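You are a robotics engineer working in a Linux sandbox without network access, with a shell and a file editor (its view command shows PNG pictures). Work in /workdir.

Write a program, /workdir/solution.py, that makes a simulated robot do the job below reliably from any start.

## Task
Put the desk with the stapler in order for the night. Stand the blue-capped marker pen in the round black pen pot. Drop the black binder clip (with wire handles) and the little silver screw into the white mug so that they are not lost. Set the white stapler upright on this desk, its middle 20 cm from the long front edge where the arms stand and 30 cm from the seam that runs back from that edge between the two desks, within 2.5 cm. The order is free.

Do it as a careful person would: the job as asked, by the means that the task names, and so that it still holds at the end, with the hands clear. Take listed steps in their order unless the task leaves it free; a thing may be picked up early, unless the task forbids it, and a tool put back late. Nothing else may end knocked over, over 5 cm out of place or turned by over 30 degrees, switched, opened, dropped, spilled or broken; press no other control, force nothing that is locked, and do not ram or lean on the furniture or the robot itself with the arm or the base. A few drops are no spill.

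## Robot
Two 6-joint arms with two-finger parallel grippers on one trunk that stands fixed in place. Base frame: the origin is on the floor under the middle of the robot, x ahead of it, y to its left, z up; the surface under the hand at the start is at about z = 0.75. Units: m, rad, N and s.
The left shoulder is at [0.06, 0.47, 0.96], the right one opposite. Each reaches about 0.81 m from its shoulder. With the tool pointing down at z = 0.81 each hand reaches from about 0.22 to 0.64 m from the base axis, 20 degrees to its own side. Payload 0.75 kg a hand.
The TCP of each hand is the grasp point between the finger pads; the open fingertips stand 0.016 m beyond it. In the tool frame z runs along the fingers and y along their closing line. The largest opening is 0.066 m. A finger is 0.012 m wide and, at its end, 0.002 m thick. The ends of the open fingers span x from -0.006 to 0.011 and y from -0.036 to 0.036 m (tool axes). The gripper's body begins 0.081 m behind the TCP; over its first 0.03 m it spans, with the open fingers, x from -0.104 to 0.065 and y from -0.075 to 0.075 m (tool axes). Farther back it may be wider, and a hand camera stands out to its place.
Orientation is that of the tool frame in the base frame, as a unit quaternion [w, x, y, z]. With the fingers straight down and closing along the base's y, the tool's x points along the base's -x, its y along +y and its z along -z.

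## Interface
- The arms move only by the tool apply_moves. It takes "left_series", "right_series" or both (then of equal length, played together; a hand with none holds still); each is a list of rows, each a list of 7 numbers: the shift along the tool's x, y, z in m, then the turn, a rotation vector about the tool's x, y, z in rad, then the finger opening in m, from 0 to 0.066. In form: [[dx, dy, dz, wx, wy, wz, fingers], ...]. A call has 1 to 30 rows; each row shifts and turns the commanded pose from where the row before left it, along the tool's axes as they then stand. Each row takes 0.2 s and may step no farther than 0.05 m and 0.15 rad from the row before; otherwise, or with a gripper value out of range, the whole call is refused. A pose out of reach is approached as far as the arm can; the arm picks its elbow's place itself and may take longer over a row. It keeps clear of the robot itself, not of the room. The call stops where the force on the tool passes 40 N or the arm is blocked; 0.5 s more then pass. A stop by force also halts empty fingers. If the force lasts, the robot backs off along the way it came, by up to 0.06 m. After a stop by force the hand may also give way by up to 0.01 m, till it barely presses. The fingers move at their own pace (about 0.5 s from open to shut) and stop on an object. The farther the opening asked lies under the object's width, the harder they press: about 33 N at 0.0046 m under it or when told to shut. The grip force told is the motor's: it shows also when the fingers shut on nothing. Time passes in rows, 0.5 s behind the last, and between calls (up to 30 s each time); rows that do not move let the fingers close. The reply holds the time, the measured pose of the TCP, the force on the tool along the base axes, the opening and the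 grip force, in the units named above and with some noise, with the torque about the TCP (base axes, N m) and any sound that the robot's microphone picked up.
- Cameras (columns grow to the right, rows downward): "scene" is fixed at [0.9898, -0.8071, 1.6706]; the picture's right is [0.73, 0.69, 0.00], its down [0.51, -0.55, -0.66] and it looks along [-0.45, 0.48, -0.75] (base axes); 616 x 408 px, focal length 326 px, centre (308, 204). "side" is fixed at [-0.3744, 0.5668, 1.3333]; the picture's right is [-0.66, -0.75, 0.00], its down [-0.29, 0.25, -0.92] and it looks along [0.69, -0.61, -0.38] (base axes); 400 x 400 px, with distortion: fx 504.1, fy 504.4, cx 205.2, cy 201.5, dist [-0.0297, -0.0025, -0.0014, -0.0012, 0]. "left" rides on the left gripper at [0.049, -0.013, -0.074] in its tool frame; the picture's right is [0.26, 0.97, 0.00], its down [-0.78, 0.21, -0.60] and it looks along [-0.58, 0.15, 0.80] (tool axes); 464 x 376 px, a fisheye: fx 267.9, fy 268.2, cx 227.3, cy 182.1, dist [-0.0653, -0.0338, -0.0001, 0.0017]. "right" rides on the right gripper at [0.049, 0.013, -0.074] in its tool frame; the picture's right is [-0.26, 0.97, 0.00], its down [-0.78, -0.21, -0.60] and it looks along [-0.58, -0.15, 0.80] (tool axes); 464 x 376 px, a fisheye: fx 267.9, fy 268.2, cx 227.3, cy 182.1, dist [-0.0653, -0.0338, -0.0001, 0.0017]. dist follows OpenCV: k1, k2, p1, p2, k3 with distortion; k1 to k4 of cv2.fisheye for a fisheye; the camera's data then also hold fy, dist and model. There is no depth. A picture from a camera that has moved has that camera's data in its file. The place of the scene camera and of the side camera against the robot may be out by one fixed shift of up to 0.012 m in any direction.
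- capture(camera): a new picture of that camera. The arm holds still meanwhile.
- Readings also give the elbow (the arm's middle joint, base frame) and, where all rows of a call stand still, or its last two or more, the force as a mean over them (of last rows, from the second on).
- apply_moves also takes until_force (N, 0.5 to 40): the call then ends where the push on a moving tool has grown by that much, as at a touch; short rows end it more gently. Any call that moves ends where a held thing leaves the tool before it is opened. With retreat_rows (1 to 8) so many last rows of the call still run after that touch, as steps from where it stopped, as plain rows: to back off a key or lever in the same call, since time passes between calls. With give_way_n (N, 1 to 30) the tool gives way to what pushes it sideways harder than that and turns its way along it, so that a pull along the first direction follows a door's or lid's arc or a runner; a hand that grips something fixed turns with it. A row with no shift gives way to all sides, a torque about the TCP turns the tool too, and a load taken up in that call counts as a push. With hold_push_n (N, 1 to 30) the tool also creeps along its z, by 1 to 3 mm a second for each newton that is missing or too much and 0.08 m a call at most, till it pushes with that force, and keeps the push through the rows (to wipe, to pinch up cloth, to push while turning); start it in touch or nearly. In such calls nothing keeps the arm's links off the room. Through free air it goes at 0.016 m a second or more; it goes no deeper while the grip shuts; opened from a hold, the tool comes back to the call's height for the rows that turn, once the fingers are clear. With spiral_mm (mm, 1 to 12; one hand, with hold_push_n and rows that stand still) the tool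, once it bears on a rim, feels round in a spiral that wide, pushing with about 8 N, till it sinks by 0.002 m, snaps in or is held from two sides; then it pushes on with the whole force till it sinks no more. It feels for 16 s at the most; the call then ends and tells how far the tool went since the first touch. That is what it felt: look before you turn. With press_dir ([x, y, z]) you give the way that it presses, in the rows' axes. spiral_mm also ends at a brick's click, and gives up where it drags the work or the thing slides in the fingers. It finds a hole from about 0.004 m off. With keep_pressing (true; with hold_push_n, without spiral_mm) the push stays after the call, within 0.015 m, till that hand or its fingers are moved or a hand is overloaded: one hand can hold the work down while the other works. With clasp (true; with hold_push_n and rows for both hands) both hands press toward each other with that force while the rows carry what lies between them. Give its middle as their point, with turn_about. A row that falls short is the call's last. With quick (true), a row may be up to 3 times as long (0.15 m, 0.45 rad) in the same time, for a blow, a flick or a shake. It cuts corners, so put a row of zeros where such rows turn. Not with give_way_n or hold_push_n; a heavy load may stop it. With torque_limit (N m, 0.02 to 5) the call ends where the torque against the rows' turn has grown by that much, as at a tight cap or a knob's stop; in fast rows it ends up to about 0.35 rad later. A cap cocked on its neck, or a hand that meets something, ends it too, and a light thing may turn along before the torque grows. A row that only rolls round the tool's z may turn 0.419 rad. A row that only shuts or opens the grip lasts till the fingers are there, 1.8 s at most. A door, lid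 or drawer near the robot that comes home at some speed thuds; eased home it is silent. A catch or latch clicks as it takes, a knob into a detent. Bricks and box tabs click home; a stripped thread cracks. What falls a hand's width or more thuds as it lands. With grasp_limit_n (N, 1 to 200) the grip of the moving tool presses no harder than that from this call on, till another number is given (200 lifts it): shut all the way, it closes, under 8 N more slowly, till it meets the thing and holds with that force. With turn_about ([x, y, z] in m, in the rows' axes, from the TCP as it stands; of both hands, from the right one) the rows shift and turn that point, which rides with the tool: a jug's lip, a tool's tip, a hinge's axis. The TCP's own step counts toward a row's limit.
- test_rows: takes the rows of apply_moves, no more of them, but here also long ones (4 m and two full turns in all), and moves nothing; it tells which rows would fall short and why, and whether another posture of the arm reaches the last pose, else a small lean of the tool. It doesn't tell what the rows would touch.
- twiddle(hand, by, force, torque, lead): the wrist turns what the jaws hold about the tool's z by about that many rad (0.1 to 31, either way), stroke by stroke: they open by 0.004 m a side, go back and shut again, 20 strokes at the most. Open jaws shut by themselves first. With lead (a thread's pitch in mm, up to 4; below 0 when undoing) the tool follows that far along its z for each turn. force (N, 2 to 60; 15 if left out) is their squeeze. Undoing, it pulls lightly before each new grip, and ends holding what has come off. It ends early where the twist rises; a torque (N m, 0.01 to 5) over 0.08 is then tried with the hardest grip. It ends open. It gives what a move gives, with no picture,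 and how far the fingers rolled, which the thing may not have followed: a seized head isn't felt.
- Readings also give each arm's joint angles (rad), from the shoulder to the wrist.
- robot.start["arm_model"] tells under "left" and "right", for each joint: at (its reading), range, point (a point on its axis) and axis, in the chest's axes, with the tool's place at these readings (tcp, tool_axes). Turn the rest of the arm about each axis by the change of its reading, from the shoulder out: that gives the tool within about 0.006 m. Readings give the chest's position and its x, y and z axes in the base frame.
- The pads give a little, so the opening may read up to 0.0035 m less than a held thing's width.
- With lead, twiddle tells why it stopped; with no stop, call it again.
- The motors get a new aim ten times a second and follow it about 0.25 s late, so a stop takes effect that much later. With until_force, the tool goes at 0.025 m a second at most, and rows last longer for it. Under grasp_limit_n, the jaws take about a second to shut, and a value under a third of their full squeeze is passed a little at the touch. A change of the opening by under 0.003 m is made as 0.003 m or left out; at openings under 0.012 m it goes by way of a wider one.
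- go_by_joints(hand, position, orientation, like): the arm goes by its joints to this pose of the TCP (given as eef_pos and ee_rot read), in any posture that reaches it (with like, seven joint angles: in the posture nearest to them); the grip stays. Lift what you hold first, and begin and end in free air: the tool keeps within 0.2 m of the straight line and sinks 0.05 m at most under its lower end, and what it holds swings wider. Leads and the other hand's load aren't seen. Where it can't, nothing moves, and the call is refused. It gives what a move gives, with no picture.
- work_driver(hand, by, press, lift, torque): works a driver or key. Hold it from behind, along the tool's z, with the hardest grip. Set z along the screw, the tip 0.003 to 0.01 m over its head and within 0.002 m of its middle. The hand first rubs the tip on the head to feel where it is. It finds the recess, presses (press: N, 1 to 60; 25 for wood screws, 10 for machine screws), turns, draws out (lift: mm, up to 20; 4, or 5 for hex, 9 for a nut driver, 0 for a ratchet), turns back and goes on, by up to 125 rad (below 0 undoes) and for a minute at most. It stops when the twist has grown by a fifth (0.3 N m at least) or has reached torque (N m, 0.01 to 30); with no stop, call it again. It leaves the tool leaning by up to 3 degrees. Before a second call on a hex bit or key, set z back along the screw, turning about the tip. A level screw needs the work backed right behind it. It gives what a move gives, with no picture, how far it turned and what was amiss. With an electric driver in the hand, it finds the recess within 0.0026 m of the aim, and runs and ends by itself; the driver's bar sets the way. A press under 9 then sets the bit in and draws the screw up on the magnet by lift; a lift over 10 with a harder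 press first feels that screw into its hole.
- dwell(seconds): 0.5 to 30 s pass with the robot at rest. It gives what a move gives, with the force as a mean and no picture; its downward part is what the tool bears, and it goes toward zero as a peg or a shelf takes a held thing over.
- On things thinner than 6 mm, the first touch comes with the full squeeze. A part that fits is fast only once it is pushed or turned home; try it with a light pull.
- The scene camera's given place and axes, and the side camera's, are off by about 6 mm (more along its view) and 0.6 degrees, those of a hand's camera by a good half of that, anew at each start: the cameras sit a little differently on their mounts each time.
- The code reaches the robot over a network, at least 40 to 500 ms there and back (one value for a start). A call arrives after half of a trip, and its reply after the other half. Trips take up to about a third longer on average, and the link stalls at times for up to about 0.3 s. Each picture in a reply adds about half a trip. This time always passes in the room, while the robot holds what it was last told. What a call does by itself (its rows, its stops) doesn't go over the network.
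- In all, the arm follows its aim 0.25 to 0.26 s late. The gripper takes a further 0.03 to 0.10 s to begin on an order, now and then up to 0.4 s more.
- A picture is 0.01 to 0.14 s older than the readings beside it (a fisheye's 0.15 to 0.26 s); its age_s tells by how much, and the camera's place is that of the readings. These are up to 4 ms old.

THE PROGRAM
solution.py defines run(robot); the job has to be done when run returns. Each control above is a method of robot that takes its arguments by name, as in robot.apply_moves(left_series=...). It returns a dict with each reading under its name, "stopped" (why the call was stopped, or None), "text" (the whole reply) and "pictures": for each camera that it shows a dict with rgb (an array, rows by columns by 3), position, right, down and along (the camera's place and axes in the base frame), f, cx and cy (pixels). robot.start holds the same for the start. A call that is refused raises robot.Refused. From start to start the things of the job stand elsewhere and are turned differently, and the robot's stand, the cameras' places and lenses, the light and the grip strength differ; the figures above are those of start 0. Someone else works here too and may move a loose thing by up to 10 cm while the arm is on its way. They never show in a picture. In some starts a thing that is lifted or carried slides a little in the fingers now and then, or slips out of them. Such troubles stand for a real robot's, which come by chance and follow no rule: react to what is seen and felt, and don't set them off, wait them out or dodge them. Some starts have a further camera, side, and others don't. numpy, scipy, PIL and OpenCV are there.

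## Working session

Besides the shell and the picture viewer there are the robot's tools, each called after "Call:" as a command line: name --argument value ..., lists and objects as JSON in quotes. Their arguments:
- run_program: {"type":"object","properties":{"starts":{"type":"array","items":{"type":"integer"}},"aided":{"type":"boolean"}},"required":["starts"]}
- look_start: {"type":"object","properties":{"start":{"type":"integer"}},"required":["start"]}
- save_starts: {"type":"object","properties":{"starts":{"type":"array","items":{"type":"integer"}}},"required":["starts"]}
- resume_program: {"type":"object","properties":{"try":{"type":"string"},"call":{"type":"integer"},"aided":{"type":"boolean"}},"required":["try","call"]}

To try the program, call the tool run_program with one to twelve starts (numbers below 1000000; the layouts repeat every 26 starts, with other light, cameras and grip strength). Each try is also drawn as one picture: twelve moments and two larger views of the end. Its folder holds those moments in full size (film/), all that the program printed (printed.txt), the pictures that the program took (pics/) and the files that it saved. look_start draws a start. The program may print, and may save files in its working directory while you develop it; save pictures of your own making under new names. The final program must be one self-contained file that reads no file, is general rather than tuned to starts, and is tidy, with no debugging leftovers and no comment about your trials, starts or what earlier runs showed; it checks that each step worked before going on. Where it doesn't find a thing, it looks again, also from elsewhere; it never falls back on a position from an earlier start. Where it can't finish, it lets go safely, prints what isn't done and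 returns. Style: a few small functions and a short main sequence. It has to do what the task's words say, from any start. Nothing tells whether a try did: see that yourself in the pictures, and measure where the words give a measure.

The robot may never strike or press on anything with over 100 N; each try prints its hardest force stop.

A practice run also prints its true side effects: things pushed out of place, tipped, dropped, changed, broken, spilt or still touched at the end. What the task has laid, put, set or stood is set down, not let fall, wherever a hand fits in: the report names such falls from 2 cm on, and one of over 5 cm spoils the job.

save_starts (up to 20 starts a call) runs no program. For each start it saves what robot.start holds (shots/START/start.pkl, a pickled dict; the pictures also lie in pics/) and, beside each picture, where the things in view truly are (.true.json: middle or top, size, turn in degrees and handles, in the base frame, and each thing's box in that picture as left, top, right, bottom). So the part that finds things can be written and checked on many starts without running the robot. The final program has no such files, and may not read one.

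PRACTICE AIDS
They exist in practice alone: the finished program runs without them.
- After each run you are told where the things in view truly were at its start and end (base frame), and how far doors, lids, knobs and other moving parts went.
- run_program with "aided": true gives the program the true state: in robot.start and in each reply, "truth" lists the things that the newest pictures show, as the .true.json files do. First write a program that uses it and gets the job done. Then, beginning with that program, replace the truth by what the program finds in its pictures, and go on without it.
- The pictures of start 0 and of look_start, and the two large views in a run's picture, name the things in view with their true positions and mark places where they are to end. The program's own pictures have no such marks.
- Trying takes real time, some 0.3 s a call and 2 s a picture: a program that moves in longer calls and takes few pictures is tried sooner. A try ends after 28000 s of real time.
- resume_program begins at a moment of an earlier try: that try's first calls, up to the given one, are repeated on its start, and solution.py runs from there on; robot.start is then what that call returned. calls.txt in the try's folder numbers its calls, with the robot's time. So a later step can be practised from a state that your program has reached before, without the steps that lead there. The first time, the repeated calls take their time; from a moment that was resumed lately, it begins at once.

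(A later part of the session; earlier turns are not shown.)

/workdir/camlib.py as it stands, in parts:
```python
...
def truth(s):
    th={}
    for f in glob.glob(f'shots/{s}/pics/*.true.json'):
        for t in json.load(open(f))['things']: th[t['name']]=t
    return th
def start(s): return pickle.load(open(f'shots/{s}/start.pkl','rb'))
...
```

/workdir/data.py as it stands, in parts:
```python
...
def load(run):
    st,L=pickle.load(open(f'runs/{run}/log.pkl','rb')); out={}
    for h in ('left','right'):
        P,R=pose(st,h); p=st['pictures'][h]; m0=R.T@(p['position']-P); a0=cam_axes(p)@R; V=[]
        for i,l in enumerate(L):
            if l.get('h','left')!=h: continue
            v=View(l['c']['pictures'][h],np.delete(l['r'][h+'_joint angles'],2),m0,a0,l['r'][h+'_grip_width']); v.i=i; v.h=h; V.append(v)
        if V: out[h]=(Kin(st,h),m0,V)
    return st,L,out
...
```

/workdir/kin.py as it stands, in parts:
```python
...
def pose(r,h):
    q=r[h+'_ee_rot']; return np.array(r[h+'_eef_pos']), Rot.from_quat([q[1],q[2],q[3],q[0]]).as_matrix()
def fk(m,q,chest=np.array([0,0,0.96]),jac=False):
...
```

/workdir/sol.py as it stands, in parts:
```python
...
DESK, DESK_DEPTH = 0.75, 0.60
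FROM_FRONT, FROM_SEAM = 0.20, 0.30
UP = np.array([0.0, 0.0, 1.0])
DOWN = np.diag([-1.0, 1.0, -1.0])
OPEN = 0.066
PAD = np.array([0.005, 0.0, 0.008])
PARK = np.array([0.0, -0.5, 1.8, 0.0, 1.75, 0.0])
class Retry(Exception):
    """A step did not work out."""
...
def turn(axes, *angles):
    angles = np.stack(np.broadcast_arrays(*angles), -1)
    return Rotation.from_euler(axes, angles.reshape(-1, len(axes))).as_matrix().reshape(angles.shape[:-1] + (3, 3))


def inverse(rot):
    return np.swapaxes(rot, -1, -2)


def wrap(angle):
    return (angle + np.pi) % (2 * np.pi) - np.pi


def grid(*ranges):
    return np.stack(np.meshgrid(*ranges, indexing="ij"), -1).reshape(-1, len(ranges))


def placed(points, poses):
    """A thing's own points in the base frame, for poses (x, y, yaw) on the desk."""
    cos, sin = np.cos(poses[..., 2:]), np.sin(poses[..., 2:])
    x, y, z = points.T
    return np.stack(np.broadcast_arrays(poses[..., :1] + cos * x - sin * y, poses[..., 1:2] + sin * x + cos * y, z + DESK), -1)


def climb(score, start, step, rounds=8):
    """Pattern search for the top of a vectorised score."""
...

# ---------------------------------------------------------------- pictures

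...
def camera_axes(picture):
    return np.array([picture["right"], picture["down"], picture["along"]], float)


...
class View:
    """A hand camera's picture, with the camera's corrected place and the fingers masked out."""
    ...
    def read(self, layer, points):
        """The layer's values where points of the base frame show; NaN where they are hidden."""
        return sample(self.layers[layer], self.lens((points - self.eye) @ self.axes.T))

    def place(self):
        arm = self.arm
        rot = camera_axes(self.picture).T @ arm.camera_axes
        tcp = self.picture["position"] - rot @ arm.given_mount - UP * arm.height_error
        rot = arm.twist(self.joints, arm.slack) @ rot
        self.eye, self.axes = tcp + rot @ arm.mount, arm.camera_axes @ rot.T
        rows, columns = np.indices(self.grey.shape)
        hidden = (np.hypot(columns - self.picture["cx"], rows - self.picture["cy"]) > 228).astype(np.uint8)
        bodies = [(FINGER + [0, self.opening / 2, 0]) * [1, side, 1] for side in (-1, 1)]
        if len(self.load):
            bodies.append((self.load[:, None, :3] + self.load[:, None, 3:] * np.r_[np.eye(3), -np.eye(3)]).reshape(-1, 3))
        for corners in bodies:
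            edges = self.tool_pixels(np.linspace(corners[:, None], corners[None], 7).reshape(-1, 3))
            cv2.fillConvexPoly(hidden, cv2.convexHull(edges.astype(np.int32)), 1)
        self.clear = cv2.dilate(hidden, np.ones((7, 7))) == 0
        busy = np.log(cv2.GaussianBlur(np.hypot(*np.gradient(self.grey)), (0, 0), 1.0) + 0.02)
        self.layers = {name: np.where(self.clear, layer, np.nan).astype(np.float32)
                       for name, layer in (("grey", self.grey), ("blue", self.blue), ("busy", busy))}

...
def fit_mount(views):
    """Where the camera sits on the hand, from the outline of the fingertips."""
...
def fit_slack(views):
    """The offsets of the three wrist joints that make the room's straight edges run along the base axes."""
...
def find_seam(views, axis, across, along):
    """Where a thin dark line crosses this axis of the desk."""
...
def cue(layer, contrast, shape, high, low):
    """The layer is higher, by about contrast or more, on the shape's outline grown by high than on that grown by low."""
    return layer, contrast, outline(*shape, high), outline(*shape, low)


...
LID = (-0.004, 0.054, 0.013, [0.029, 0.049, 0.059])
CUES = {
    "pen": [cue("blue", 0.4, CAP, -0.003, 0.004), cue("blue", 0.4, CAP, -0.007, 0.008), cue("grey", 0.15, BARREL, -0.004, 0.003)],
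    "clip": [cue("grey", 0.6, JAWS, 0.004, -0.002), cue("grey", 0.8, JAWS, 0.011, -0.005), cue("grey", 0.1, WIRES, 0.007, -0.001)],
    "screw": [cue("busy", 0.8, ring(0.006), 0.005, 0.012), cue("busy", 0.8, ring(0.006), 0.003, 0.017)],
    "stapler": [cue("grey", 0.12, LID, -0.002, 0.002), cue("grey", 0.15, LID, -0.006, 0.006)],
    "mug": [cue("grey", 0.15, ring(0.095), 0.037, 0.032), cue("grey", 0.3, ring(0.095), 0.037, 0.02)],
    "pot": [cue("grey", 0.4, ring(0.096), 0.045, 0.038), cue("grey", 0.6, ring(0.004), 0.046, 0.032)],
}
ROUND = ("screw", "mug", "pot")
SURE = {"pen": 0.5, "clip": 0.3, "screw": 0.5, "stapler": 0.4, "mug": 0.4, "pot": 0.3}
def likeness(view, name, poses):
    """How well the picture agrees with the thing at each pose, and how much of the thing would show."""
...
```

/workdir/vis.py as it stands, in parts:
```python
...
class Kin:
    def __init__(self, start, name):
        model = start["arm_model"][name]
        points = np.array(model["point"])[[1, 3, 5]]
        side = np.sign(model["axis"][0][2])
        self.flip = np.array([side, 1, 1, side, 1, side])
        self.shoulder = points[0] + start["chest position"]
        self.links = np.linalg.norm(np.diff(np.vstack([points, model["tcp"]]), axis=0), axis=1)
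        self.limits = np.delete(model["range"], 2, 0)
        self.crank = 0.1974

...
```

```bash
cd /workdir && cp sol.py part1.py && cat > part2.py <<'EOF'


def find(views, name, spots, yaws=None):
    """The pose of the thing, near one of these spots (a grid), that the pictures agree with best, and how well."""
    yaws = [0] if name in ROUND else np.arange(-np.pi, np.pi, np.pi / 12) if yaws is None else yaws
    poses = np.insert(spots, 2, 0, -1)
    total, weights = np.zeros((2, len(yaws)) + spots.shape[:2])
    for view in views:
        centres = placed(CUES[name][0][2].mean(0)[None], poses)[..., 0, :]
        weight = np.minimum(0.35 / np.linalg.norm(centres - view.eye, axis=-1), 1) ** 3
        seen = np.isfinite(view.read("grey", centres)) & (weight > 0.15)
        for k, yaw in enumerate(yaws):
            score, shown = np.zeros((2,) + seen.shape)
            score[seen], shown[seen] = likeness(view, name, poses[seen] + [0, 0, yaw])
            total[k] += maximum_filter(score * trust(shown), 3 if len(views) > 1 else 1) * weight
            weights[k] += maximum_filter(trust(shown), 3 if len(views) > 1 else 1) * weight
    scores, found = np.nan_to_num(total / (weights + 0.3)), []
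    for _ in range(6):
        k, i, j = np.unravel_index(scores.argmax(), scores.shape)
        scores[np.ix_(np.cos(np.subtract(yaws, yaws[k])) > 0.8, *(abs(np.arange(n) - m) < 4 for n, m in zip(scores.shape[1:], (i, j))))] = -1
        found.append(refine(views, name, poses[i, j] + [0, 0, yaws[k]]))
    return max(found, key=lambda pair: pair[1])


def trust(shown):
    return np.clip((shown - 0.4) / 0.4, 0, 1)


def refine(views, name, start):
    """Fit the thing in each picture by itself, from this pose on; the mean pose and score."""
    fits = [(start, 0, 0.1)]
    for view in views:
        weight = min(0.35 / np.linalg.norm(np.r_[start[:2], DESK] - view.eye), 1) ** 3 * trust(likeness(view, name, start[None])[1][0])
        if weight > 0.1:
            fits.append((*climb(lambda poses: likeness(view, name, poses)[0], start, [0.003, 0.003, 0.1 * (name not in ROUND)]), weight))
    poses, scores, weights = map(np.array, zip(*fits))
    return np.average(poses, 0, weights * scores.clip(0.01) ** 2), np.average(scores, 0, weights)


# ---------------------------------------------------------------- the arms

BODY = np.array([[0, y, -0.097, 0.02] for y in (-0.057, -0.02, 0.02, 0.057)] +
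                [[0.047, 0, -0.087, 0.027], [-0.085, 0, -0.112, 0.028], [-0.05, 0, -0.12, 0.03],
                 [0, 0, -0.135, 0.042], [0, 0, -0.19, 0.042]])
FINGER_BALLS = np.concatenate([np.linspace([0.008, 0.001, 0.012, 0.003], [0.017, 0.013, -0.06, 0.013], 5),
                               np.linspace([0.002, 0.001, 0.012, 0.003], [-0.013, 0.013, -0.06, 0.012], 5)])
NO_LOAD = np.zeros((0, 4))


def distance(points, blocks):
    """From each point to the nearest block (x, y, yaw, half length, half width, rounding, bottom, top)."""
    x, y, yaw, length, width, rounding, bottom, top = np.transpose(blocks)
    dx, dy, z = points[..., :1] - x, points[..., 1:2] - y, points[..., 2:]

    def join(a, b):
        return np.hypot(a.clip(0), b.clip(0)) + np.maximum(a, b).clip(None, 0)
    flat = join(abs(dx * np.cos(yaw) + dy * np.sin(yaw)) - length, abs(dy * np.cos(yaw) - dx * np.sin(yaw)) - width)
    return join(flat - rounding, np.maximum(z - top, bottom - z)).min(-1)


class Arm:
    """One arm. Poses are where the tool truly is: the readings, corrected by what the pictures and touches have shown."""

    def __init__(self, robot, name):
        self.robot, self.name, self.reading = robot, name, robot.start
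        model, picture = robot.start["arm_model"][name], robot.start["pictures"][name]
        shoulder, elbow, wrist = np.array(model["point"])[[1, 3, 5]]
        side = np.sign(model["axis"][0][2])
        self.signs = np.array([side, 1, 1, side, 1, side])
        self.shoulder = shoulder + robot.start["chest position"]
        self.links = np.linalg.norm(np.diff([shoulder, elbow, wrist, model["tcp"]], axis=0), axis=1)
        self.crank = np.arctan(0.2)
        self.limits = np.delete(model["range"], 2, 0).T
        self.limits[0, 4] = 0.15
        position, rot = self.read_pose()
        self.given_mount = self.mount = rot.T @ (picture["position"] - position)
        self.camera_axes = camera_axes(picture) @ rot
        self.slack, self.height_error, self.fingers, self.load = np.zeros(3), 0.0, OPEN, NO_LOAD

    def joints(self):
        return np.delete(self.reading[self.name + "_joint angles"], 2)

    def width(self):
        return self.reading[self.name + "_grip_width"]

    def read_pose(self):
        return np.array(self.reading[self.name + "_eef_pos"]), Rotation.from_quat(np.roll(self.reading[self.name + "_ee_rot"], -1)).as_matrix()

    def pose(self):
        position, rot = self.read_pose()
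        return position - UP * self.height_error, self.twist(self.joints(), self.slack) @ rot

    def forward(self, joints):
        """The tool's pose as it is read at these joint angles, and the elbow's place."""
        q = np.moveaxis(joints * self.signs, -1, 0)
        elbow = self.shoulder + self.links[0] * turn("ZY", q[0], q[1] + self.crank)[..., 2]
        forearm = turn("ZY", q[0], q[1] + q[2])
        rot = forearm @ turn("ZYZ", *q[3:])
        return elbow + self.links[1] * forearm[..., 2] + self.links[2] * rot[..., 2], rot, elbow

    def twist(self, joints, slack):
        """The turn from the tool's read axes to its true ones."""
        return self.forward(joints + np.concatenate([0 * slack, slack], -1))[1] @ inverse(self.forward(joints)[1])

    def solve(self, position, rot):
        """The joint angles nearest to these poses, and their room to the limits (rad; below 0: out of reach)."""
        upper, fore, hand = self.links
        read_rot = rot
        for _ in range(2):
            x, y, z = np.moveaxis(position + UP * self.height_error - hand * read_rot[..., 2] - self.shoulder, -1, 0)
            reach = np.sqrt(x * x + y * y + z * z)
            spare = upper + fore - 0.007 - reach
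            bend = np.arccos(((reach + spare.clip(None, 0)) ** 2 - upper ** 2 - fore ** 2) / (2 * upper * fore))
            waist = np.arctan2(y, x)
            lift = np.arctan2(np.hypot(x, y), z) - np.arctan2(fore * np.sin(bend), upper + fore * np.cos(bend))
            m = inverse(turn("ZY", waist, lift + bend)) @ read_rot
            joints = np.stack([waist, lift - self.crank, bend + self.crank, np.arctan2(m[..., 1, 2], m[..., 0, 2]),
                               np.arccos(m[..., 2, 2].clip(-1, 1)), np.arctan2(m[..., 2, 1], -m[..., 2, 0])], -1) * self.signs
            read_rot = inverse(self.twist(joints, self.slack)) @ rot
        low, high = self.limits + [[0.06], [-0.06]]
        return joints.clip(low, high), np.minimum(np.minimum(joints - low, high - joints).min(-1), spare * 10)

    def clearance(self, joints, blocks, opening, load, at_work=False):
        """The gap between the blocks or the desk and the arm with its load. At work, fingers and load may touch the desk."""
        position, rot, elbow = self.forward(joints)
        fingers = FINGER_BALLS + [0, opening / 2, 0, 0]
        balls = np.r_[BODY, fingers, fingers * [1, -1, 1, 1], load]
        points = position[..., None, :] + balls[:, :3] @ inverse(self.twist(joints, self.slack) @ rot)
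        forearm = np.linspace(elbow, position - self.links[2] * rot[..., 2], 5, axis=-2)
        points, radii = np.concatenate([forearm, points], -2) - UP * self.height_error, np.r_[[0.04] * 5, balls[:, 3]]
        above = (points[..., 2] - DESK - radii)[..., :5 + len(BODY) if at_work else None]
        return np.minimum((distance(points, blocks) - radii).min(-1), above.min(-1))

    def command(self, control, **arguments):
        try:
            self.reading = control(**arguments)
        except self.robot.Refused as refusal:
            raise Retry(f"a move was refused: {refusal}")
        if self.reading["stopped"]:
            raise Retry(f"the {self.name} arm was stopped: {self.reading['stopped']}")

    def grip(self, opening):
        self.fingers = float(opening)
        self.command(self.robot.apply_moves, **{self.name + "_series": [[0] * 6 + [self.fingers]] * 3})

    def shift(self, offset, rot, pace=0.015):
        """Move the aim along a straight line by offset, turning it as far as the tool has to turn to reach rot."""
        spin = Rotation.from_matrix(self.pose()[1].T @ rot).as_rotvec()
        count = int(min(30, max(np.linalg.norm(offset) / pace, np.linalg.norm(spin) / 0.06) + 1))
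        axes = self.read_pose()[1] @ Rotation.from_rotvec(np.outer(range(count), spin / count)).as_matrix()
        rows = [[*(offset @ each / count), *(spin / count), self.fingers] for each in axes]
        self.command(self.robot.apply_moves, **{self.name + "_series": np.array(rows).tolist()})

    def glide(self, position, rot, within=0.004):
        """Go straight to a pose, and make up for what the soft joints leave over."""
        for _ in range(8):
            offset = position - self.pose()[0]
            if np.linalg.norm(offset) < within and Rotation.from_matrix(self.pose()[1].T @ rot).magnitude() < 0.02 + 3 * within:
                break
            self.shift(offset, rot)

    def lower(self, position, rot, beyond, step=0.003):
        """Feel straight down to the position and at most so far beyond; True where something stopped the tool."""
        heights = [self.pose()[0][2]]
        while heights[-1] > position[2] - beyond:
            self.shift(np.r_[(position - self.pose()[0])[:2], -step], rot)
            heights.append(self.pose()[0][2])
            count = 2 if heights[0] - heights[-1] > 0.005 else 6
            if len(heights) > count and heights[-1 - count] - heights[-1] < 0.3 * count * step:
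                self.shift(UP * 2 * step, self.pose()[1])
                return True
        return False

    def swing(self, goal, blocks):
        """Go by the joints, as low as there is room."""
        ends = np.array([self.joints(), goal])
        positions, rots, _ = self.forward(ends)
        routes = []
        for level in np.arange(0.8, 1.2, 0.04):
            low = positions[:, 2] < level - 0.02
            vias = self.solve(np.c_[positions[:, :2], [level] * 2], self.twist(ends, self.slack) @ rots)[0]
            route = np.array([ends[0], *np.where(low[:, None], vias, ends), ends[1]])
            rise, across, sink = self.clearance(np.linspace(route[:-1], route[1:], 30, axis=1), blocks, self.width(), self.load)
            gap = min(across.min() - 0.035, rise.min() - min(rise[0], 0.02) + 0.01, sink.min() - min(sink[-1], 0.02) + 0.01)
            routes.append((min(gap, 0), route[1:][[low[0], True, low[1]]]))
        for joints in max(routes, key=lambda pair: pair[0])[1]:
            position, rot, _ = self.forward(joints)
            self.command(self.robot.go_by_joints, hand=self.name, position=position.tolist(), like=np.insert(joints, 2, 0).tolist(),
                         orientation=np.roll(Rotation.from_matrix(rot).as_quat(), 1).tolist())

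    def look(self):
        return View(self, self.robot.capture(camera=self.name)["pictures"][self.name])


# ---------------------------------------------------------------- the desk

SURVEY = ((0.40, 0.20, 0), (0.50, 0.38, -45), (0.50, 0.30, -90), (0.40, 0.40, -135), (0.40, 0.10, -135))
SOLIDS = {"pen": [(0, 0.058, 0, 0.01, 0.02)], "clip": [(0, 0.01, 0.016, 0, 0.017), (0.027, 0.016, 0.006, 0, 0.01)],
          "screw": [(0, 0, 0, 0.008, 0.013)], "stapler": [(0, 0.059, 0.016, 0, 0.06)],
          "pot": [(0, 0, 0, 0.04, 0.098)], "mug": [(0, 0, 0, 0.04, 0.095), (0, 0, 0, 0.078, 0.08)]}
PLATE = (-0.1, 0, 0, 0.29, 0.6, 0, 0.80, 0.85)
BASES = [(0.06, y, 0, 0, 0, 0.085, 0.85, 1.0) for y in (-0.47, 0.47)]
UNEXPLORED = [(0.5, 0, 0, 0.5, 0.7, 0, DESK, 0.87), (0.8, 0, 0, 0.13, 0.7, 0, DESK, 0.97)]


class Desk:
    """What is known of the desk: its seams and the pose (x, y, yaw) of each thing on it."""

    def __init__(self, robot):
        self.arms = [Arm(robot, name) for name in ("left", "right")]
        self.back, self.seam, self.at, self.active = None, None, {}, None

    def goal(self):
        return np.array([self.back - DESK_DEPTH + FROM_FRONT, self.seam - FROM_SEAM])

    def blocks(self, *without):
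        if self.back is None:
            return [PLATE, *BASES, *UNEXPLORED]
        partition = (self.back, self.seam - 0.58, 0, 0.012, 0.41, 0, DESK, 0.975)
        clutter = (self.back, self.seam - 0.60, 0, 0.072, 0.35, 0, DESK, 0.82)
        things = [(*placed(np.array([[x, 0, 0]]), pose)[0, :2], pose[2], length, width, rounding, DESK, DESK + height)
                  for name, pose in self.at.items() if name not in without for x, length, width, rounding, height in SOLIDS[name]]
        return [PLATE, *BASES, partition, clutter, *things]

    def park(self, arm):
        if abs(arm.joints() - PARK).max() > 0.2:
            arm.swing(PARK, self.blocks())

    def use(self, arm):
        """Make way for this arm."""
        self.park(self.arms[1 - self.arms.index(arm)])

    def survey(self, arm, aside=0.0):
        """Pictures of this arm's half of the desk from above."""
        self.use(arm)
        side, views = np.sign(arm.shoulder[1]), []
        for x, y, yaw in SURVEY:
            rot = turn("ZY", side * (np.radians(yaw) - aside * 10), 0.35) @ DOWN
            arm.swing(arm.solve(np.array([x - abs(aside), side * (y + aside), 1.04]), rot)[0], self.blocks())
            views.append(arm.look())
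        return views

    def explore(self):
        """Calibrate both hands, and find the seams and the things."""
        views = []
        for arm in self.arms:
            own = self.survey(arm)
            arm.mount = fit_mount(own)
            for view in own:
                view.place()
            arm.slack = fit_slack(own)
            for view in own:
                view.place()
            views += own
        self.seam = find_seam(views, 1, (0.25, 0.65), (0.25, 0.9))
        self.back = find_seam(views, 0, (0.6, 0.95), (self.seam - 0.15, self.seam + 0.15))
        for name in ("pot", "mug", "stapler", "pen", "clip", "screw"):
            self.locate(name, views)

    def locate(self, name, views, near=None, radius=0.13):
        """Find a thing in these pictures, anywhere or near a pose; True if it is there."""
        low, high = np.array([0.15, -0.45]), np.array([self.back - 0.08, self.seam + 0.15])
        if near is not None:
            low, high = near[:2] - radius, np.minimum(near[:2] + radius, high)
        step = 0.003 if name in ROUND else 0.006
        spots = np.stack(np.meshgrid(*(np.arange(a, b, step) for a, b in zip(low, high)), indexing="ij"), -1)
        pose, score = find(views, name, spots)
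        trace("locate", name, views, near, pose, score)
        if score > SURE[name]:
            self.at[name] = pose
        return score > SURE[name]

    def track(self, arm, name):
        """Look at a thing from where the hand is, and from elsewhere if it isn't there; True if it has stayed in place."""
        before, view = self.at[name], [arm.look()]
        if not (self.locate(name, view, before, 0.025) or self.locate(name, view, before)):
            self.search(name, arm)
            return False
        change = self.at[name] - before
        return np.linalg.norm(change[:2]) < 0.015 and abs(wrap(change[2])) < 0.3

    def search(self, name, first):
        arms = sorted(self.arms, key=lambda arm: arm is not first)
        for aside, arm in itertools.product((0, 0.05, -0.05), arms):
            if self.locate(name, self.survey(arm, aside)):
                return
        self.at.pop(name, None)
        raise Retry(f"the {name} was not found")


# ---------------------------------------------------------------- planning

Grip = namedtuple("Grip", "points opening widths skews rolls home")
GRIPS = {
    "pen": Grip([(0.046, 0, 0.009), (-0.046, 0, 0.009), (0, 0, 0.009)], 0.045, (0.012, 0.024), (0,), (0, -10, 10), "pot"),
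    "clip": Grip([(-0.002, 0, 0.007)], 0.054, (0.025, 0.037), (0, -12, 12), (0, -10, 10), "mug"),
    "screw": Grip([(0, 0, 0.006)], 0.032, (0.003, 0.015), range(-90, 90, 15), (0,), "mug"),
    "stapler": Grip([(-0.010, 0, 0.017)], 0.056, (0.022, 0.037), (0, -8, 8), (0, -8, 8, -16, 16, -22, 22), None),
}
Hold = namedtuple("Hold", "arm point rot")
Move = namedtuple("Move", "cost position rot")


def tip_height(rot, opening):
    """How far the lowest corner of the fingertips lies above the TCP."""
    return (rot[..., 2, :] @ grid((0, 0.01), (-opening / 2, opening / 2), [0.016]).T).min(-1)


def load_of(name, hold):
    """The held thing as balls (x, y, z, radius) in the tool's frame."""
    balls = np.array([[x + along, 0, height / 2, max(width + rounding, 0.4 * height)] for x, length, width, rounding, height in SOLIDS[name]
                      for along in np.linspace(-length, length, 7) * (1 - 0.7 * min(width / (length + 1e-9), 1))])
    return np.c_[(balls[:, :3] - hold.point) @ hold.rot + PAD, balls[:, 3]]


def cheapest(arm, costs, stops, rots, blocks, opening, load):
    """Of several ways, each a row of stops with one orientation, the one that costs least and has room; None if none has."""
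    joints, room = arm.solve(stops, rots[:, None])
    able = (room.min(1) > 0) & (np.ptp(joints, axis=1).max(1) < 1)
    if not able.any():
        return None
    gap = arm.clearance(joints[able], blocks, opening, load, at_work=True).min(1)
    costs = costs[able] + 60 * (0.025 - gap).clip(0) + 3 * (0.25 - room[able].min(1)).clip(0) + 0.03 * abs(joints[able, 0] - arm.joints()).sum(1)
    costs[gap < 0] = np.inf
    best = costs.argmin()
    return Move(costs[best], stops[able][best, 0], rots[able][best]) if gap[best] >= 0 else None


def plan_grasp(desk, name, pose, hold):
    grip = GRIPS[name]
    skews, rolls = np.radians(grid(grip.skews, grip.rolls)).T
    rots = turn("ZX", pose[2] + skews, rolls) @ hold.rot
    positions = placed(np.array([hold.point]), pose)[0] - rots @ PAD
    sunk = (DESK + 0.001 - positions[:, 2] - tip_height(rots, grip.opening)).clip(0)
    positions += rots[..., 2] * (sunk / rots[:, 2, 2])[:, None]
    costs = 3 * abs(skews) * (name not in ROUND) + 4 * abs(rolls) + (1 - abs(hold.rot[2, 2])) * (2 if name == "pen" else 5)
    stops = np.stack([positions, positions + 0.025 * UP, positions - 0.09 * rots[..., 2]], 1)
    return cheapest(hold.arm, costs, stops, rots, desk.blocks(name), grip.opening, NO_LOAD)


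def plan_release(desk, name, hold, spot=None):
    """Where to let go of the thing: in its container or on its goal, or on a spot (x, y, yaw) of the desk."""
    home = None if spot is not None else GRIPS[name].home
    yaws = np.arange(0, 2 * np.pi, np.pi / 12) if spot is None else spot[2:]
    pitches, anchor, rise = [0], np.zeros(3), 0.04
    target = np.r_[desk.at[home][:2] if home else desk.goal() if spot is None else spot[:2], DESK]
    if home == "pot":
        end = np.sign(hold.point[0])
        if not end:
            return None
        pitches, anchor, rise = -end * np.radians([90, 82, 98, 75, 105]), np.array([-end * 0.025, 0, 0.009]), 0.115
        target[2] += 0.05
    elif home == "mug":
        pitches, anchor, rise = np.radians(np.arange(-45, 46, 15)), np.array([0.008 if name == "clip" else 0, 0, 0]), 0.05
        target[2] += 0.098 if name == "clip" else 0.085
    yaws, pitches = grid(yaws, pitches).T
    turned = turn("ZY", yaws, pitches)
    rots = turned @ hold.rot
    positions = target + turned @ (hold.point - anchor) - rots @ PAD
    costs = 3 * (1 + rots[:, 2, 2]) + 0.3 * abs(pitches) if home == "mug" else 5 * abs(np.cos(pitches)) if home else 0 * yaws
    stops = np.stack([positions, positions + rise * UP, positions + rise / 2 * UP - 0.06 * rots[..., 2]], 1)
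    load = NO_LOAD if home else load_of(name, hold)
    move = cheapest(hold.arm, costs, stops, rots, desk.blocks(name, "mug" if home == "mug" else None), GRIPS[name].widths[1] + 0.012, load)
    return move and (move, rise)


def plan_transfer(desk, name, pose, spot=None):
    """The best way to hold a thing at this pose so that the same hand can deliver it; None if there is none."""
    plans = []
    for arm, point, flip, tilt in itertools.product(desk.arms, GRIPS[name].points, (0, np.pi), np.radians(np.arange(-48, 49, 8))):
        hold = Hold(arm, np.array(point), turn("ZY", flip, tilt) @ DOWN)
        grasp = plan_grasp(desk, name, pose, hold)
        release = grasp and plan_release(desk, name, hold, spot)
        if release:
            plans.append((grasp.cost + release[0].cost, hold, grasp))
    return min(plans, key=lambda plan: plan[0], default=None)
EOF
cat > devutil.py <<'EOF'
import pickle, numpy as np
np.set_printoptions(suppress=True,linewidth=200,precision=3)
class FakeRobot:
    class Refused(Exception): pass
    def __init__(s,start): s.start=start
def truth_poses(T):
    def P(n,d=0,a=0):
        t=T[n]; y=np.radians(t['yaw'])+a; return np.array([t['centre'][0]+d*np.cos(y),t['centre'][1]+d*np.sin(y),y])
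    N=dict(pen=('marker pen',),pot=('pen pot',),screw=('furniture screw',),mug=('mug',-0.019),clip=('binder clip',-0.0165,np.pi/2),stapler=('stapler',))
    return {k:P(*v) for k,v in N.items() if v[0] in T}
EOF
cat > t8.py <<'EOF'
from devutil import *
import camlib,time,sys
exec(open('part1.py').read()+open('part2.py').read())
for s in range(13):
    st=camlib.start(s); T=camlib.truth(s); d=Desk(FakeRobot(st)); d.at=truth_poses(T); t=T.get('front right desk')
    d.back,d.seam=(t['top'][0]+0.31,t['top'][1]+0.6) if t else (0.75,0.45)
    out=[]
    for n in ('pen','clip','screw','stapler'):
        t0=time.time(); p=plan_transfer(d,n,d.at[n])
        if p is None: out.append(f'{n} NONE'); d.at.pop(n); continue
        c,h,g=p; r=plan_release(d,n,h)[0]
        out.append('%s %s c%.1f+%.1f tilt %d/%d roll %d (%.1fs)'%(n,h.arm.name[0],g.cost,r.cost,np.degrees(np.arcsin(h.rot[2,0])),np.degrees(np.arccos(-r.rot[2,2])),np.degrees(np.arcsin(g.rot[2,1])),time.time()-t0)); d.at.pop(n)
    print(s,round(d.back,2),round(d.seam,2),' | '.join(out))
EOF
python t8.py
```

```text
0 0.7 0.4 pen r c0.2+0.7 tilt -16/73 roll 0 (0.6s) | clip l c1.9+0.1 tilt 24/8 roll -10 (0.3s) | screw l c0.3+0.1 tilt -16/0 roll 0 (0.4s) | stapler l c2.5+0.4 tilt 16/15 roll -16 (0.1s)
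1 0.75 0.45 pen r c0.1+0.7 tilt 16/74 roll 0 (0.4s) | clip l c0.1+0.1 tilt 0/0 roll 0 (0.3s) | screw l c0.1+0.1 tilt 0/0 roll 0 (0.4s) | stapler l c2.6+0.1 tilt -16/15 roll 16 (0.1s)
2 0.8 0.45 pen r c0.5+1.1 tilt -8/81 roll 0 (0.4s) | clip l c1.3+0.2 tilt 24/8 roll 0 (0.2s) | screw l c0.1+0.1 tilt 0/0 roll 0 (0.4s) | stapler l c2.0+0.1 tilt 16/15 roll -16 (0.1s)
3 0.75 0.5 pen l c0.2+0.8 tilt -16/73 roll 0 (0.5s) | clip l c0.3+0.1 tilt -16/0 roll 0 (0.3s) | screw l c0.1+0.1 tilt 0/0 roll 0 (0.4s) | stapler l c1.3+0.1 tilt 8/8 roll -16 (0.1s)
4 0.75 0.5 pen l c0.2+1.0 tilt 16/73 roll 0 (0.4s) | clip l c0.9+0.1 tilt 8/7 roll 0 (0.4s) | screw l c0.3+0.1 tilt 16/0 roll 0 (0.4s) | stapler l c1.6+0.1 tilt 16/15 roll -16 (0.1s)
5 0.75 0.45 pen r c0.2+0.7 tilt 16/74 roll 0 (0.4s) | clip l c0.2+0.1 tilt 0/0 roll 0 (0.5s) | screw l c0.1+0.1 tilt 0/0 roll 0 (0.4s) | stapler l c2.0+0.1 tilt 16/15 roll -16 (0.1s)
6 0.7 0.45 pen r c0.1+0.7 tilt 16/73 roll 0 (0.4s) | clip l c0.1+0.1 tilt 0/0 roll 0 (0.4s) | screw l c2.3+0.3 tilt 40/9 roll 0 (0.1s) | stapler l c1.3+0.1 tilt -8/8 roll 16 (0.1s)
7 0.75 0.5 pen r c0.2+0.8 tilt 16/74 roll 0 (0.5s) | clip l c0.1+0.1 tilt 0/0 roll 0 (0.3s) | screw NONE | stapler l c1.2+0.1 tilt 16/15 roll -8 (0.1s)
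8 0.75 0.45 pen r c0.2+0.7 tilt -16/73 roll 0 (0.6s) | clip l c0.7+0.1 tilt 16/0 roll 0 (0.2s) | screw l c0.1+0.1 tilt 0/0 roll 0 (0.4s) | stapler l c2.8+0.1 tilt 16/15 roll -16 (0.1s)
9 0.8 0.45 pen r c0.2+0.7 tilt 16/73 roll 0 (0.5s) | clip l c1.5+0.1 tilt -16/1 roll -10 (0.3s) | screw l c0.1+0.1 tilt 0/0 roll 0 (0.4s) | stapler l c3.1+0.1 tilt 32/31 roll -22 (0.1s)
10 0.7 0.45 pen r c0.9+0.7 tilt -16/73 roll 10 (0.4s) | clip l c1.5+0.2 tilt 24/8 roll 0 (0.2s) | screw l c0.1+0.1 tilt 0/0 roll 0 (0.4s) | stapler NONE
11 0.75 0.45 pen r c0.2+0.8 tilt 16/74 roll 0 (0.3s) | clip l c0.1+0.1 tilt -8/8 roll 0 (0.3s) | screw l c0.5+0.2 tilt 24/8 roll 0 (0.4s) | stapler l c3.3+0.1 tilt 0/0 roll -16 (0.1s)
12 0.75 0.45 pen l c1.6+1.2 tilt 16/74 roll 10 (0.3s) | clip l c0.1+0.1 tilt 0/0 roll 0 (0.5s) | screw l c0.1+0.1 tilt 0/0 roll 0 (0.4s) | stapler l c2.4+0.1 tilt 24/23 roll -16 (0.1s)
```

```bash
cd /workdir && python - <<'EOF'
s=open('part1.py').read()+open('part2.py').read()
s=s.replace('''        trace("locate", name, views, near, pose, score)
''','')
s=s.replace('''    "pot": [cue("grey", 0.4''','''    "handle": [cue("busy", 0.5, HANDLE, 0, 0.014)],
    "pot": [cue("grey", 0.4''')
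s=s.replace('''CUES = {''','''HANDLE = (0.064, 0.012, 0.005, [0.08, 0.06])
CUES = {''')
s=s.replace('''"mug": [(0, 0, 0, 0.04, 0.095), (0, 0, 0, 0.078, 0.08)]''','''"mug": [(0, 0, 0, 0.04, 0.095), (0.05, 0.017, 0, 0.013, 0.085)]''')
s=s.replace('''        pose, score = find(views, name, spots)
''','''        turns = np.arange(-12, 12) if near is None or radius > 0.05 else np.arange(-2, 3)
        pose, score = find(views, name, spots, [0] if name in ROUND else turns * np.pi / 12 + (0 if near is None else near[2]))
        if name == "mug":
            pose[2] = find_handle(views, pose) if near is None else near[2]
''')
s=s.replace('''def find(views, name, spots, yaws=None):''','''def find(views, name, spots, yaws):''')
s=s.replace('''    yaws = [0] if name in ROUND else np.arange(-np.pi, np.pi, np.pi / 12) if yaws is None else yaws
''','')
s=s.replace('''def trust(shown):''','''def find_handle(views, mug):
    poses = grid(mug[:1], mug[1:2], np.arange(-np.pi, np.pi, 0.1))
    votes = [np.prod(likeness(view, "handle", poses), 0) / np.linalg.norm(np.r_[mug[:2], DESK] - view.eye) ** 3 for view in views]
    return poses[np.sum(votes, 0).argmax(), 2]


def trust(shown):''')
s=s.replace('''(1 - abs(hold.rot[2, 2])) * (2 if name == "pen" else 5)''','''(1 - abs(hold.rot[2, 2])) * (5 if name in ROUND else 2.5)''').replace('4 * abs(rolls)','6 * abs(rolls)')
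s=s.replace('''else 5 * abs(np.cos(pitches)) if home else 0 * yaws''','''else 5 * abs(np.cos(pitches)) + 2 * (1 + rots[:, 2, 2] - rots[:, 2, 0].clip(None, 0)) if home else 0 * yaws''')
s=s.replace('Grip([(-0.010, 0, 0.017)], 0.056','Grip([(-0.010, 0, 0.017)], 0.052')
s+='''

# ---------------------------------------------------------------- handling

def follow(move, before, after):
    """A tool pose that was planned for a thing at one pose, for the thing at another."""
    spin = turn("Z", after[2] - before[2])
    return np.r_[after[:2], 0] + spin @ (move.position - np.r_[before[:2], 0]), spin @ move.rot


def check_held(arm, name):
    low, high = GRIPS[name].widths
    if not low < arm.width() < high:
        raise Retry(f"the {name} is not in the fingers (opening {arm.width():.3f} m)")


def approach(desk, name):
    """Bring a hand near the thing, till the thing is seen where the plan has it."""
    for _ in range(5):
        pose = desk.at[name]
        plan = plan_transfer(desk, name, pose)
        if plan is None:
            raise Retry(f"no way to take the {name}")
        _, hold, grasp = plan
        desk.use(hold.arm)
        hold.arm.grip(GRIPS[name].opening)
        hold.arm.swing(hold.arm.solve(grasp.position - 0.09 * grasp.rot[:, 2], grasp.rot)[0], desk.blocks())
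        if desk.track(hold.arm, name):
            return hold, grasp, pose
    raise Retry(f"the {name} keeps turning up elsewhere")


def pick(desk, name):
    hold, grasp, planned = approach(desk, name)
    arm = hold.arm
    for _ in range(4):
        position, rot = follow(grasp, planned, desk.at[name])
        arm.glide(position + 0.025 * UP, rot)
        if not desk.track(arm, name):
            raise Retry(f"the {name} has moved")
        position, rot = follow(grasp, planned, desk.at[name])
        if arm.lower(np.r_[position[:2], DESK - tip_height(rot, arm.fingers)], rot, 0.02):
            arm.height_error = np.clip(arm.read_pose()[0][2] + tip_height(arm.pose()[1], arm.fingers) - DESK, -0.012, 0.012)
        if not desk.track(arm, name):
            raise Retry(f"the {name} has moved")
        position, rot = follow(grasp, planned, desk.at[name])
        if np.linalg.norm((position - arm.pose()[0])[:2]) < 0.004:
            break
    arm.glide(position, rot)
    arm.grip(0)
    check_held(arm, name)
    arm.load = load_of(name, hold)
    desk.at.pop(name)
    arm.glide(position + 0.04 * UP, rot, 0.01)
    check_held(arm, name)
    return hold


def deliver(desk, name, hold):
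    arm, home = hold.arm, GRIPS[name].home
    for _ in range(5):
        release, rise = plan_release(desk, name, hold)
        planned = desk.at.get(home)
        arm.swing(arm.solve(release.position + rise * UP, release.rot)[0], desk.blocks())
        check_held(arm, name)
        if not home or desk.track(arm, home):
            break
    position, rot = follow(release, planned, desk.at[home]) if home else release[1:]
    arm.glide(position + rise * UP, rot)
    arm.look()
    arm.glide(position + 0.015 * UP, rot)
    arm.lower(position, rot, 0 if home else 0.02)
    arm.look()
    check_held(arm, name)
    arm.grip(arm.width() + (0.012 if home == "mug" else 0.02))
    arm.load = NO_LOAD
    arm.look()
    arm.glide(position + rise / 2 * UP - 0.06 * rot[:, 2], rot, 0.01)
    arm.grip(OPEN)
    arm.look()


def run(robot):
    desk = Desk(robot)
    desk.explore()
    for name in GRIPS:
        try:
            deliver(desk, name, pick(desk, name))
        except Retry as trouble:
            print(trouble)
            for arm in desk.arms:
                arm.load = NO_LOAD
                arm.grip(OPEN)
                arm.shift(0.08 * UP, arm.pose()[1])
    for arm in desk.arms:
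        desk.survey(arm)
    desk.park(arm)
'''
open('sol.py','w').write(s)
EOF
cat > dev.py <<'EOF'
"""Development wrapper: logs what sol.py does (never feeds the truth back)."""
import pickle, time, traceback, copy, numpy as np, sol
from devutil import truth_poses
LOG=[]; VIEWS=[]; TRUTH={}; F=None; STATE={}
def out(*a): print(*a,file=F,flush=True)
def r3(v,k=1e3): return '('+','.join('%.0f'%(x*k) for x in np.ravel(v))+')'
class Spy:
    def __init__(s,robot): s.r=robot; s.start=robot.start; s.Refused=robot.Refused; s.n=0; s.clock=0
    def __getattr__(s,name):
        f=getattr(s.r,name)
        def call(**k):
            r=f(**k); s.n+=1
            for t in r.get('truth',[]) or []: TRUTH[t['name']]=t
            STATE['truth']=r.get('truth')
            if name!='capture':
                h=k.get('hand') or ('left' if 'left_series' in k else 'right'); s.clock=r['clock']
                extra=[l for l in r['text'].split('\n') if not l.startswith(('left_','right_','clock','chest'))]
                rows=np.array(k.get(h+'_series',[[0]*7]))
                out('    #%d t%.0f %s %s n%d d%s'%(s.n,r['clock'],name[:5],h[0],len(rows),r3(rows[:,:3].sum(0))),'p',r3(r[h+'_eef_pos']),'F',r3(r[h+'_force'],1),'w %.1f'%(r[h+'_grip_width']*1e3),r['stopped'] or '',' '.join(extra)[:200] if name=='apply_moves' and len(' '.join(extra))>90 else '')
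            return r
        return call
def wrap(cls,name,show):
    f=getattr(cls,name)
    def g(*a,**k):
        try: r=f(*a,**k)
        except sol.Retry as e: out('RETRY in',name,e); raise
        show(r,*a,**k); return r
    setattr(cls,name,g)
def on_look(v,arm):
    v.id=len(VIEWS); v.truth=STATE['truth']; v.height_error=arm.height_error; VIEWS.append(v); out('  look',v.id,arm.name)
def on_find(r,views,name,spots,yaws):
    T=truth_poses(TRUTH).get(name); p,s=r
    LOG.append(dict(name=name,views=[v.id for v in views],spots=(spots[0,0],spots[-1,-1]),yaws=np.array(yaws),pose=p.copy(),score=s,truth=T))
    out('  find',name,[v.id for v in views][:1],len(views),'size',spots.shape[:2],'->',r3(p[:2]),'%.0f deg'%np.degrees(p[2]),'score %.2f'%s,'' if T is None else 'err %s %.0f'%(r3(p[:2]-T[:2]),np.degrees(sol.wrap(p[2]-T[2]))))
def on_plan(r,desk,name,*a,**k):
    if r: c,h,g=r[:3]; out('PLAN',name,h.arm.name,'cost %.2f'%c,'point',r3(h.point),'tilt %.0f'%np.degrees(np.arcsin(h.rot[2,0])),'roll %.0f'%np.degrees(np.arcsin(g.rot[2,1])),r3(g.position))
def run(robot):
    global F
    F=open('trace.txt','w'); LOG.clear(); VIEWS.clear(); TRUTH.clear(); t0=time.time()
    for t in robot.start.get('truth',[]) or []: TRUTH[t['name']]=t
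    if not STATE.get('wrapped'):
        STATE['wrapped']=True
        wrap(sol.Arm,'look',on_look); wrap(sol,'find',on_find); wrap(sol,'plan_transfer',on_plan)
        wrap(sol,'find_seam',lambda r,*a:out('seam',r3(r)))
        wrap(sol,'find_handle',lambda r,*a:out('handle %.0f'%np.degrees(r),TRUTH.get('mug',{}).get('yaw')))
        wrap(sol,'fit_slack',lambda r,v:out('slack',r3(r,573),'mount',r3(v[0].arm.mount-v[0].arm.given_mount,1e4)))
        wrap(sol.Arm,'lower',lambda r,a,p,*k,**kk:out('  lower',r,'off',r3(a.pose()[0]-p),'herr',r3(a.height_error)))
        wrap(sol.Arm,'glide',lambda r,a,p,*k,**kk:out('  glide off',r3(a.pose()[0]-p)))
        wrap(sol,'pick',lambda r,d,n,*k:out('PICKED',n)); wrap(sol,'deliver',lambda r,d,n,*k:out('DELIVERED',n,r))
    spy=Spy(robot)
    try: sol.run(spy)
    except Exception: out(traceback.format_exc()); print(traceback.format_exc())
    out('end calls',spy.n,'clock',spy.clock,'real %.0f'%(time.time()-t0))
    V=[dict(picture=v.picture,hand=v.arm.name,joints=v.joints,opening=v.opening,load=v.load,truth=v.truth,height_error=v.height_error,slack=v.arm.slack,mount=v.arm.mount) for v in VIEWS]
    pickle.dump((robot.start,V,LOG),open('views.pkl','wb'))
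EOF
cat > solution.py <<'EOF'
import sys
sys.path.insert(0, '/workdir')
from dev import run
EOF
sed -i "s/^exec.*/from sol import */" t8.py; python t8.py
```

```text
0 0.7 0.4 pen r c0.3+1.8 tilt -24/65 roll 0 (0.6s) | clip l c1.8+0.2 tilt 32/1 roll 0 (0.3s) | screw l c0.1+0.0 tilt 0/0 roll 0 (0.4s) | stapler l c2.5+0.2 tilt 32/31 roll 0 (0.1s)
1 0.75 0.45 pen l c1.2+2.1 tilt -32/57 roll 0 (0.4s) | clip l c0.1+0.1 tilt 0/0 roll 0 (0.3s) | screw l c0.1+0.1 tilt 0/0 roll 0 (0.4s) | stapler l c1.9+0.1 tilt -32/31 roll 0 (0.1s)
2 0.8 0.45 pen r c0.5+2.8 tilt -8/81 roll 0 (0.4s) | clip l c1.0+0.2 tilt 32/1 roll 0 (0.2s) | screw l c0.1+0.1 tilt 0/0 roll 0 (0.4s) | stapler l c2.1+0.1 tilt 32/31 roll -8 (0.1s)
3 0.75 0.5 pen l c0.4+1.9 tilt -24/65 roll 0 (0.5s) | clip l c0.2+0.1 tilt -16/0 roll 0 (0.3s) | screw l c0.1+0.1 tilt 0/0 roll 0 (0.4s) | stapler l c1.4+0.1 tilt 24/23 roll 0 (0.1s)
4 0.75 0.5 pen l c0.7+1.9 tilt -32/57 roll 0 (0.4s) | clip l c0.9+0.1 tilt 8/7 roll 0 (0.4s) | screw l c0.3+0.1 tilt 16/0 roll 0 (0.4s) | stapler l c1.8+0.1 tilt 24/23 roll 0 (0.1s)
5 0.75 0.45 pen r c0.8+1.4 tilt -40/49 roll 0 (0.4s) | clip l c0.1+0.1 tilt 8/8 roll 0 (0.5s) | screw l c0.1+0.1 tilt 0/0 roll 0 (0.4s) | stapler l c2.0+0.1 tilt 32/31 roll 0 (0.1s)
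6 0.7 0.45 pen r c0.7+1.4 tilt -40/49 roll 0 (0.5s) | clip l c0.1+0.1 tilt 0/0 roll 0 (0.5s) | screw l c2.6+0.2 tilt -24/8 roll 0 (0.1s) | stapler l c1.2+0.1 tilt 24/23 roll 0 (0.1s)
7 0.75 0.5 pen l c0.3+2.2 tilt -24/65 roll 0 (0.5s) | clip l c0.1+0.1 tilt 0/0 roll 0 (0.4s) | screw l c0.9+0.1 tilt -16/0 roll 0 (0.2s) | stapler l c1.2+0.1 tilt 24/23 roll 0 (0.1s)
8 0.75 0.45 pen r c0.2+2.2 tilt -16/73 roll 0 (0.6s) | clip l c0.5+0.2 tilt 24/8 roll 0 (0.2s) | screw l c0.1+0.1 tilt 0/0 roll 0 (0.5s) | stapler l c2.9+0.1 tilt 32/31 roll 0 (0.1s)
9 0.8 0.45 pen r c0.6+1.6 tilt -32/57 roll 0 (0.5s) | clip l c1.3+0.2 tilt 32/1 roll 0 (0.3s) | screw l c0.1+0.1 tilt 0/0 roll 0 (0.4s) | stapler l c3.5+0.1 tilt 32/31 roll -22 (0.1s)
10 0.7 0.45 pen r c1.4+1.6 tilt -32/57 roll 0 (0.4s) | clip l c1.1+0.2 tilt 24/8 roll 0 (0.2s) | screw l c0.1+0.1 tilt 0/0 roll 0 (0.4s) | stapler l c1.2+0.1 tilt -8/8 roll 0 (0.1s)
11 0.75 0.45 pen r c0.6+1.7 tilt -32/58 roll 0 (0.3s) | clip l c0.1+0.1 tilt -8/8 roll 0 (0.3s) | screw l c0.5+0.2 tilt 24/8 roll 0 (0.4s) | stapler l c1.9+0.0 tilt 24/23 roll 0 (0.1s)
12 0.75 0.45 pen l c2.1+2.4 tilt -24/65 roll -10 (0.3s) | clip l c0.1+0.1 tilt 0/0 roll 0 (0.4s) | screw l c0.1+0.1 tilt 0/0 roll 0 (0.4s) | stapler l c2.6+0.1 tilt 32/31 roll -8 (0.1s)
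```

Call:
run_program --starts '[1]' --aided true

```text
start 1: the program ran to its end; ended at 219 s after 200 calls; force stops 0; side effects: none; picture: runs/006_start1/film.png
truly, at the start (base frame, m): marker pen middle [0.261, -0.16, 0.759], turned -126.0 degrees; pen pot middle [0.479, -0.148, 0.799], turned 90.0 degrees; furniture screw middle [0.404, 0.201, 0.756], turned -28.0 degrees; mug middle [0.576, 0.278, 0.797], turned -12.0 degrees; binder clip middle [0.462, 0.131, 0.758], turned -125.0 degrees; stapler middle [0.617, 0.092, 0.763], turned -81.0 degrees; front right desk top [0.44, -0.15, 0.75], turned -90.0 degrees; stapler arm middle [0.617, 0.091, 0.792], turned to 0.0 degrees (shut 0.0, open 7.0); staple magazine middle [0.616, 0.094, 0.771], turned to -0.0 degrees (shut 0.0, open 6.0)
truly, at the end (base frame, m): marker pen middle [0.261, -0.16, 0.759], turned -126.0 degrees; pen pot middle [0.479, -0.148, 0.799], turned 90.0 degrees; furniture screw middle [0.582, 0.266, 0.763], turned -76.0 degrees; mug middle [0.576, 0.278, 0.797], turned -12.0 degrees; binder clip middle [0.551, 0.28, 0.765], turned 156.0 degrees; stapler middle [0.617, 0.092, 0.763], turned -81.0 degrees; front right desk top [0.44, -0.15, 0.75], turned -90.0 degrees
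truly, parts that move: stapler arm turns from 0 (shut) to 7 (open) degrees: 0 at the start, 0 to 0 on the way, 0 at the end; staple magazine turns from 0 (shut) to 6 (open) degrees: -0 at the start, -0 to -0 on the way, -0 at the end; ball head thumb screw turns from 0 (shut) to 180 (open) degrees: 0 at the start, 0 to 0 on the way, 0 at the end; phone stand cradle turns from 0 (shut) to 50 (open) degrees: 0 at the start, 0 to 0 on the way, 0 at the end; ball head camera plate turns from 0 (shut) to 120 (open) degrees: -0 at the start, -0 to -0 on the way, -0 at the end; clamp jaw slides from 0 (shut) to 32 (open) mm: -0 at the start, -0 to -0 on the way, -0 at the end
the pen has moved
the stapler has moved
```

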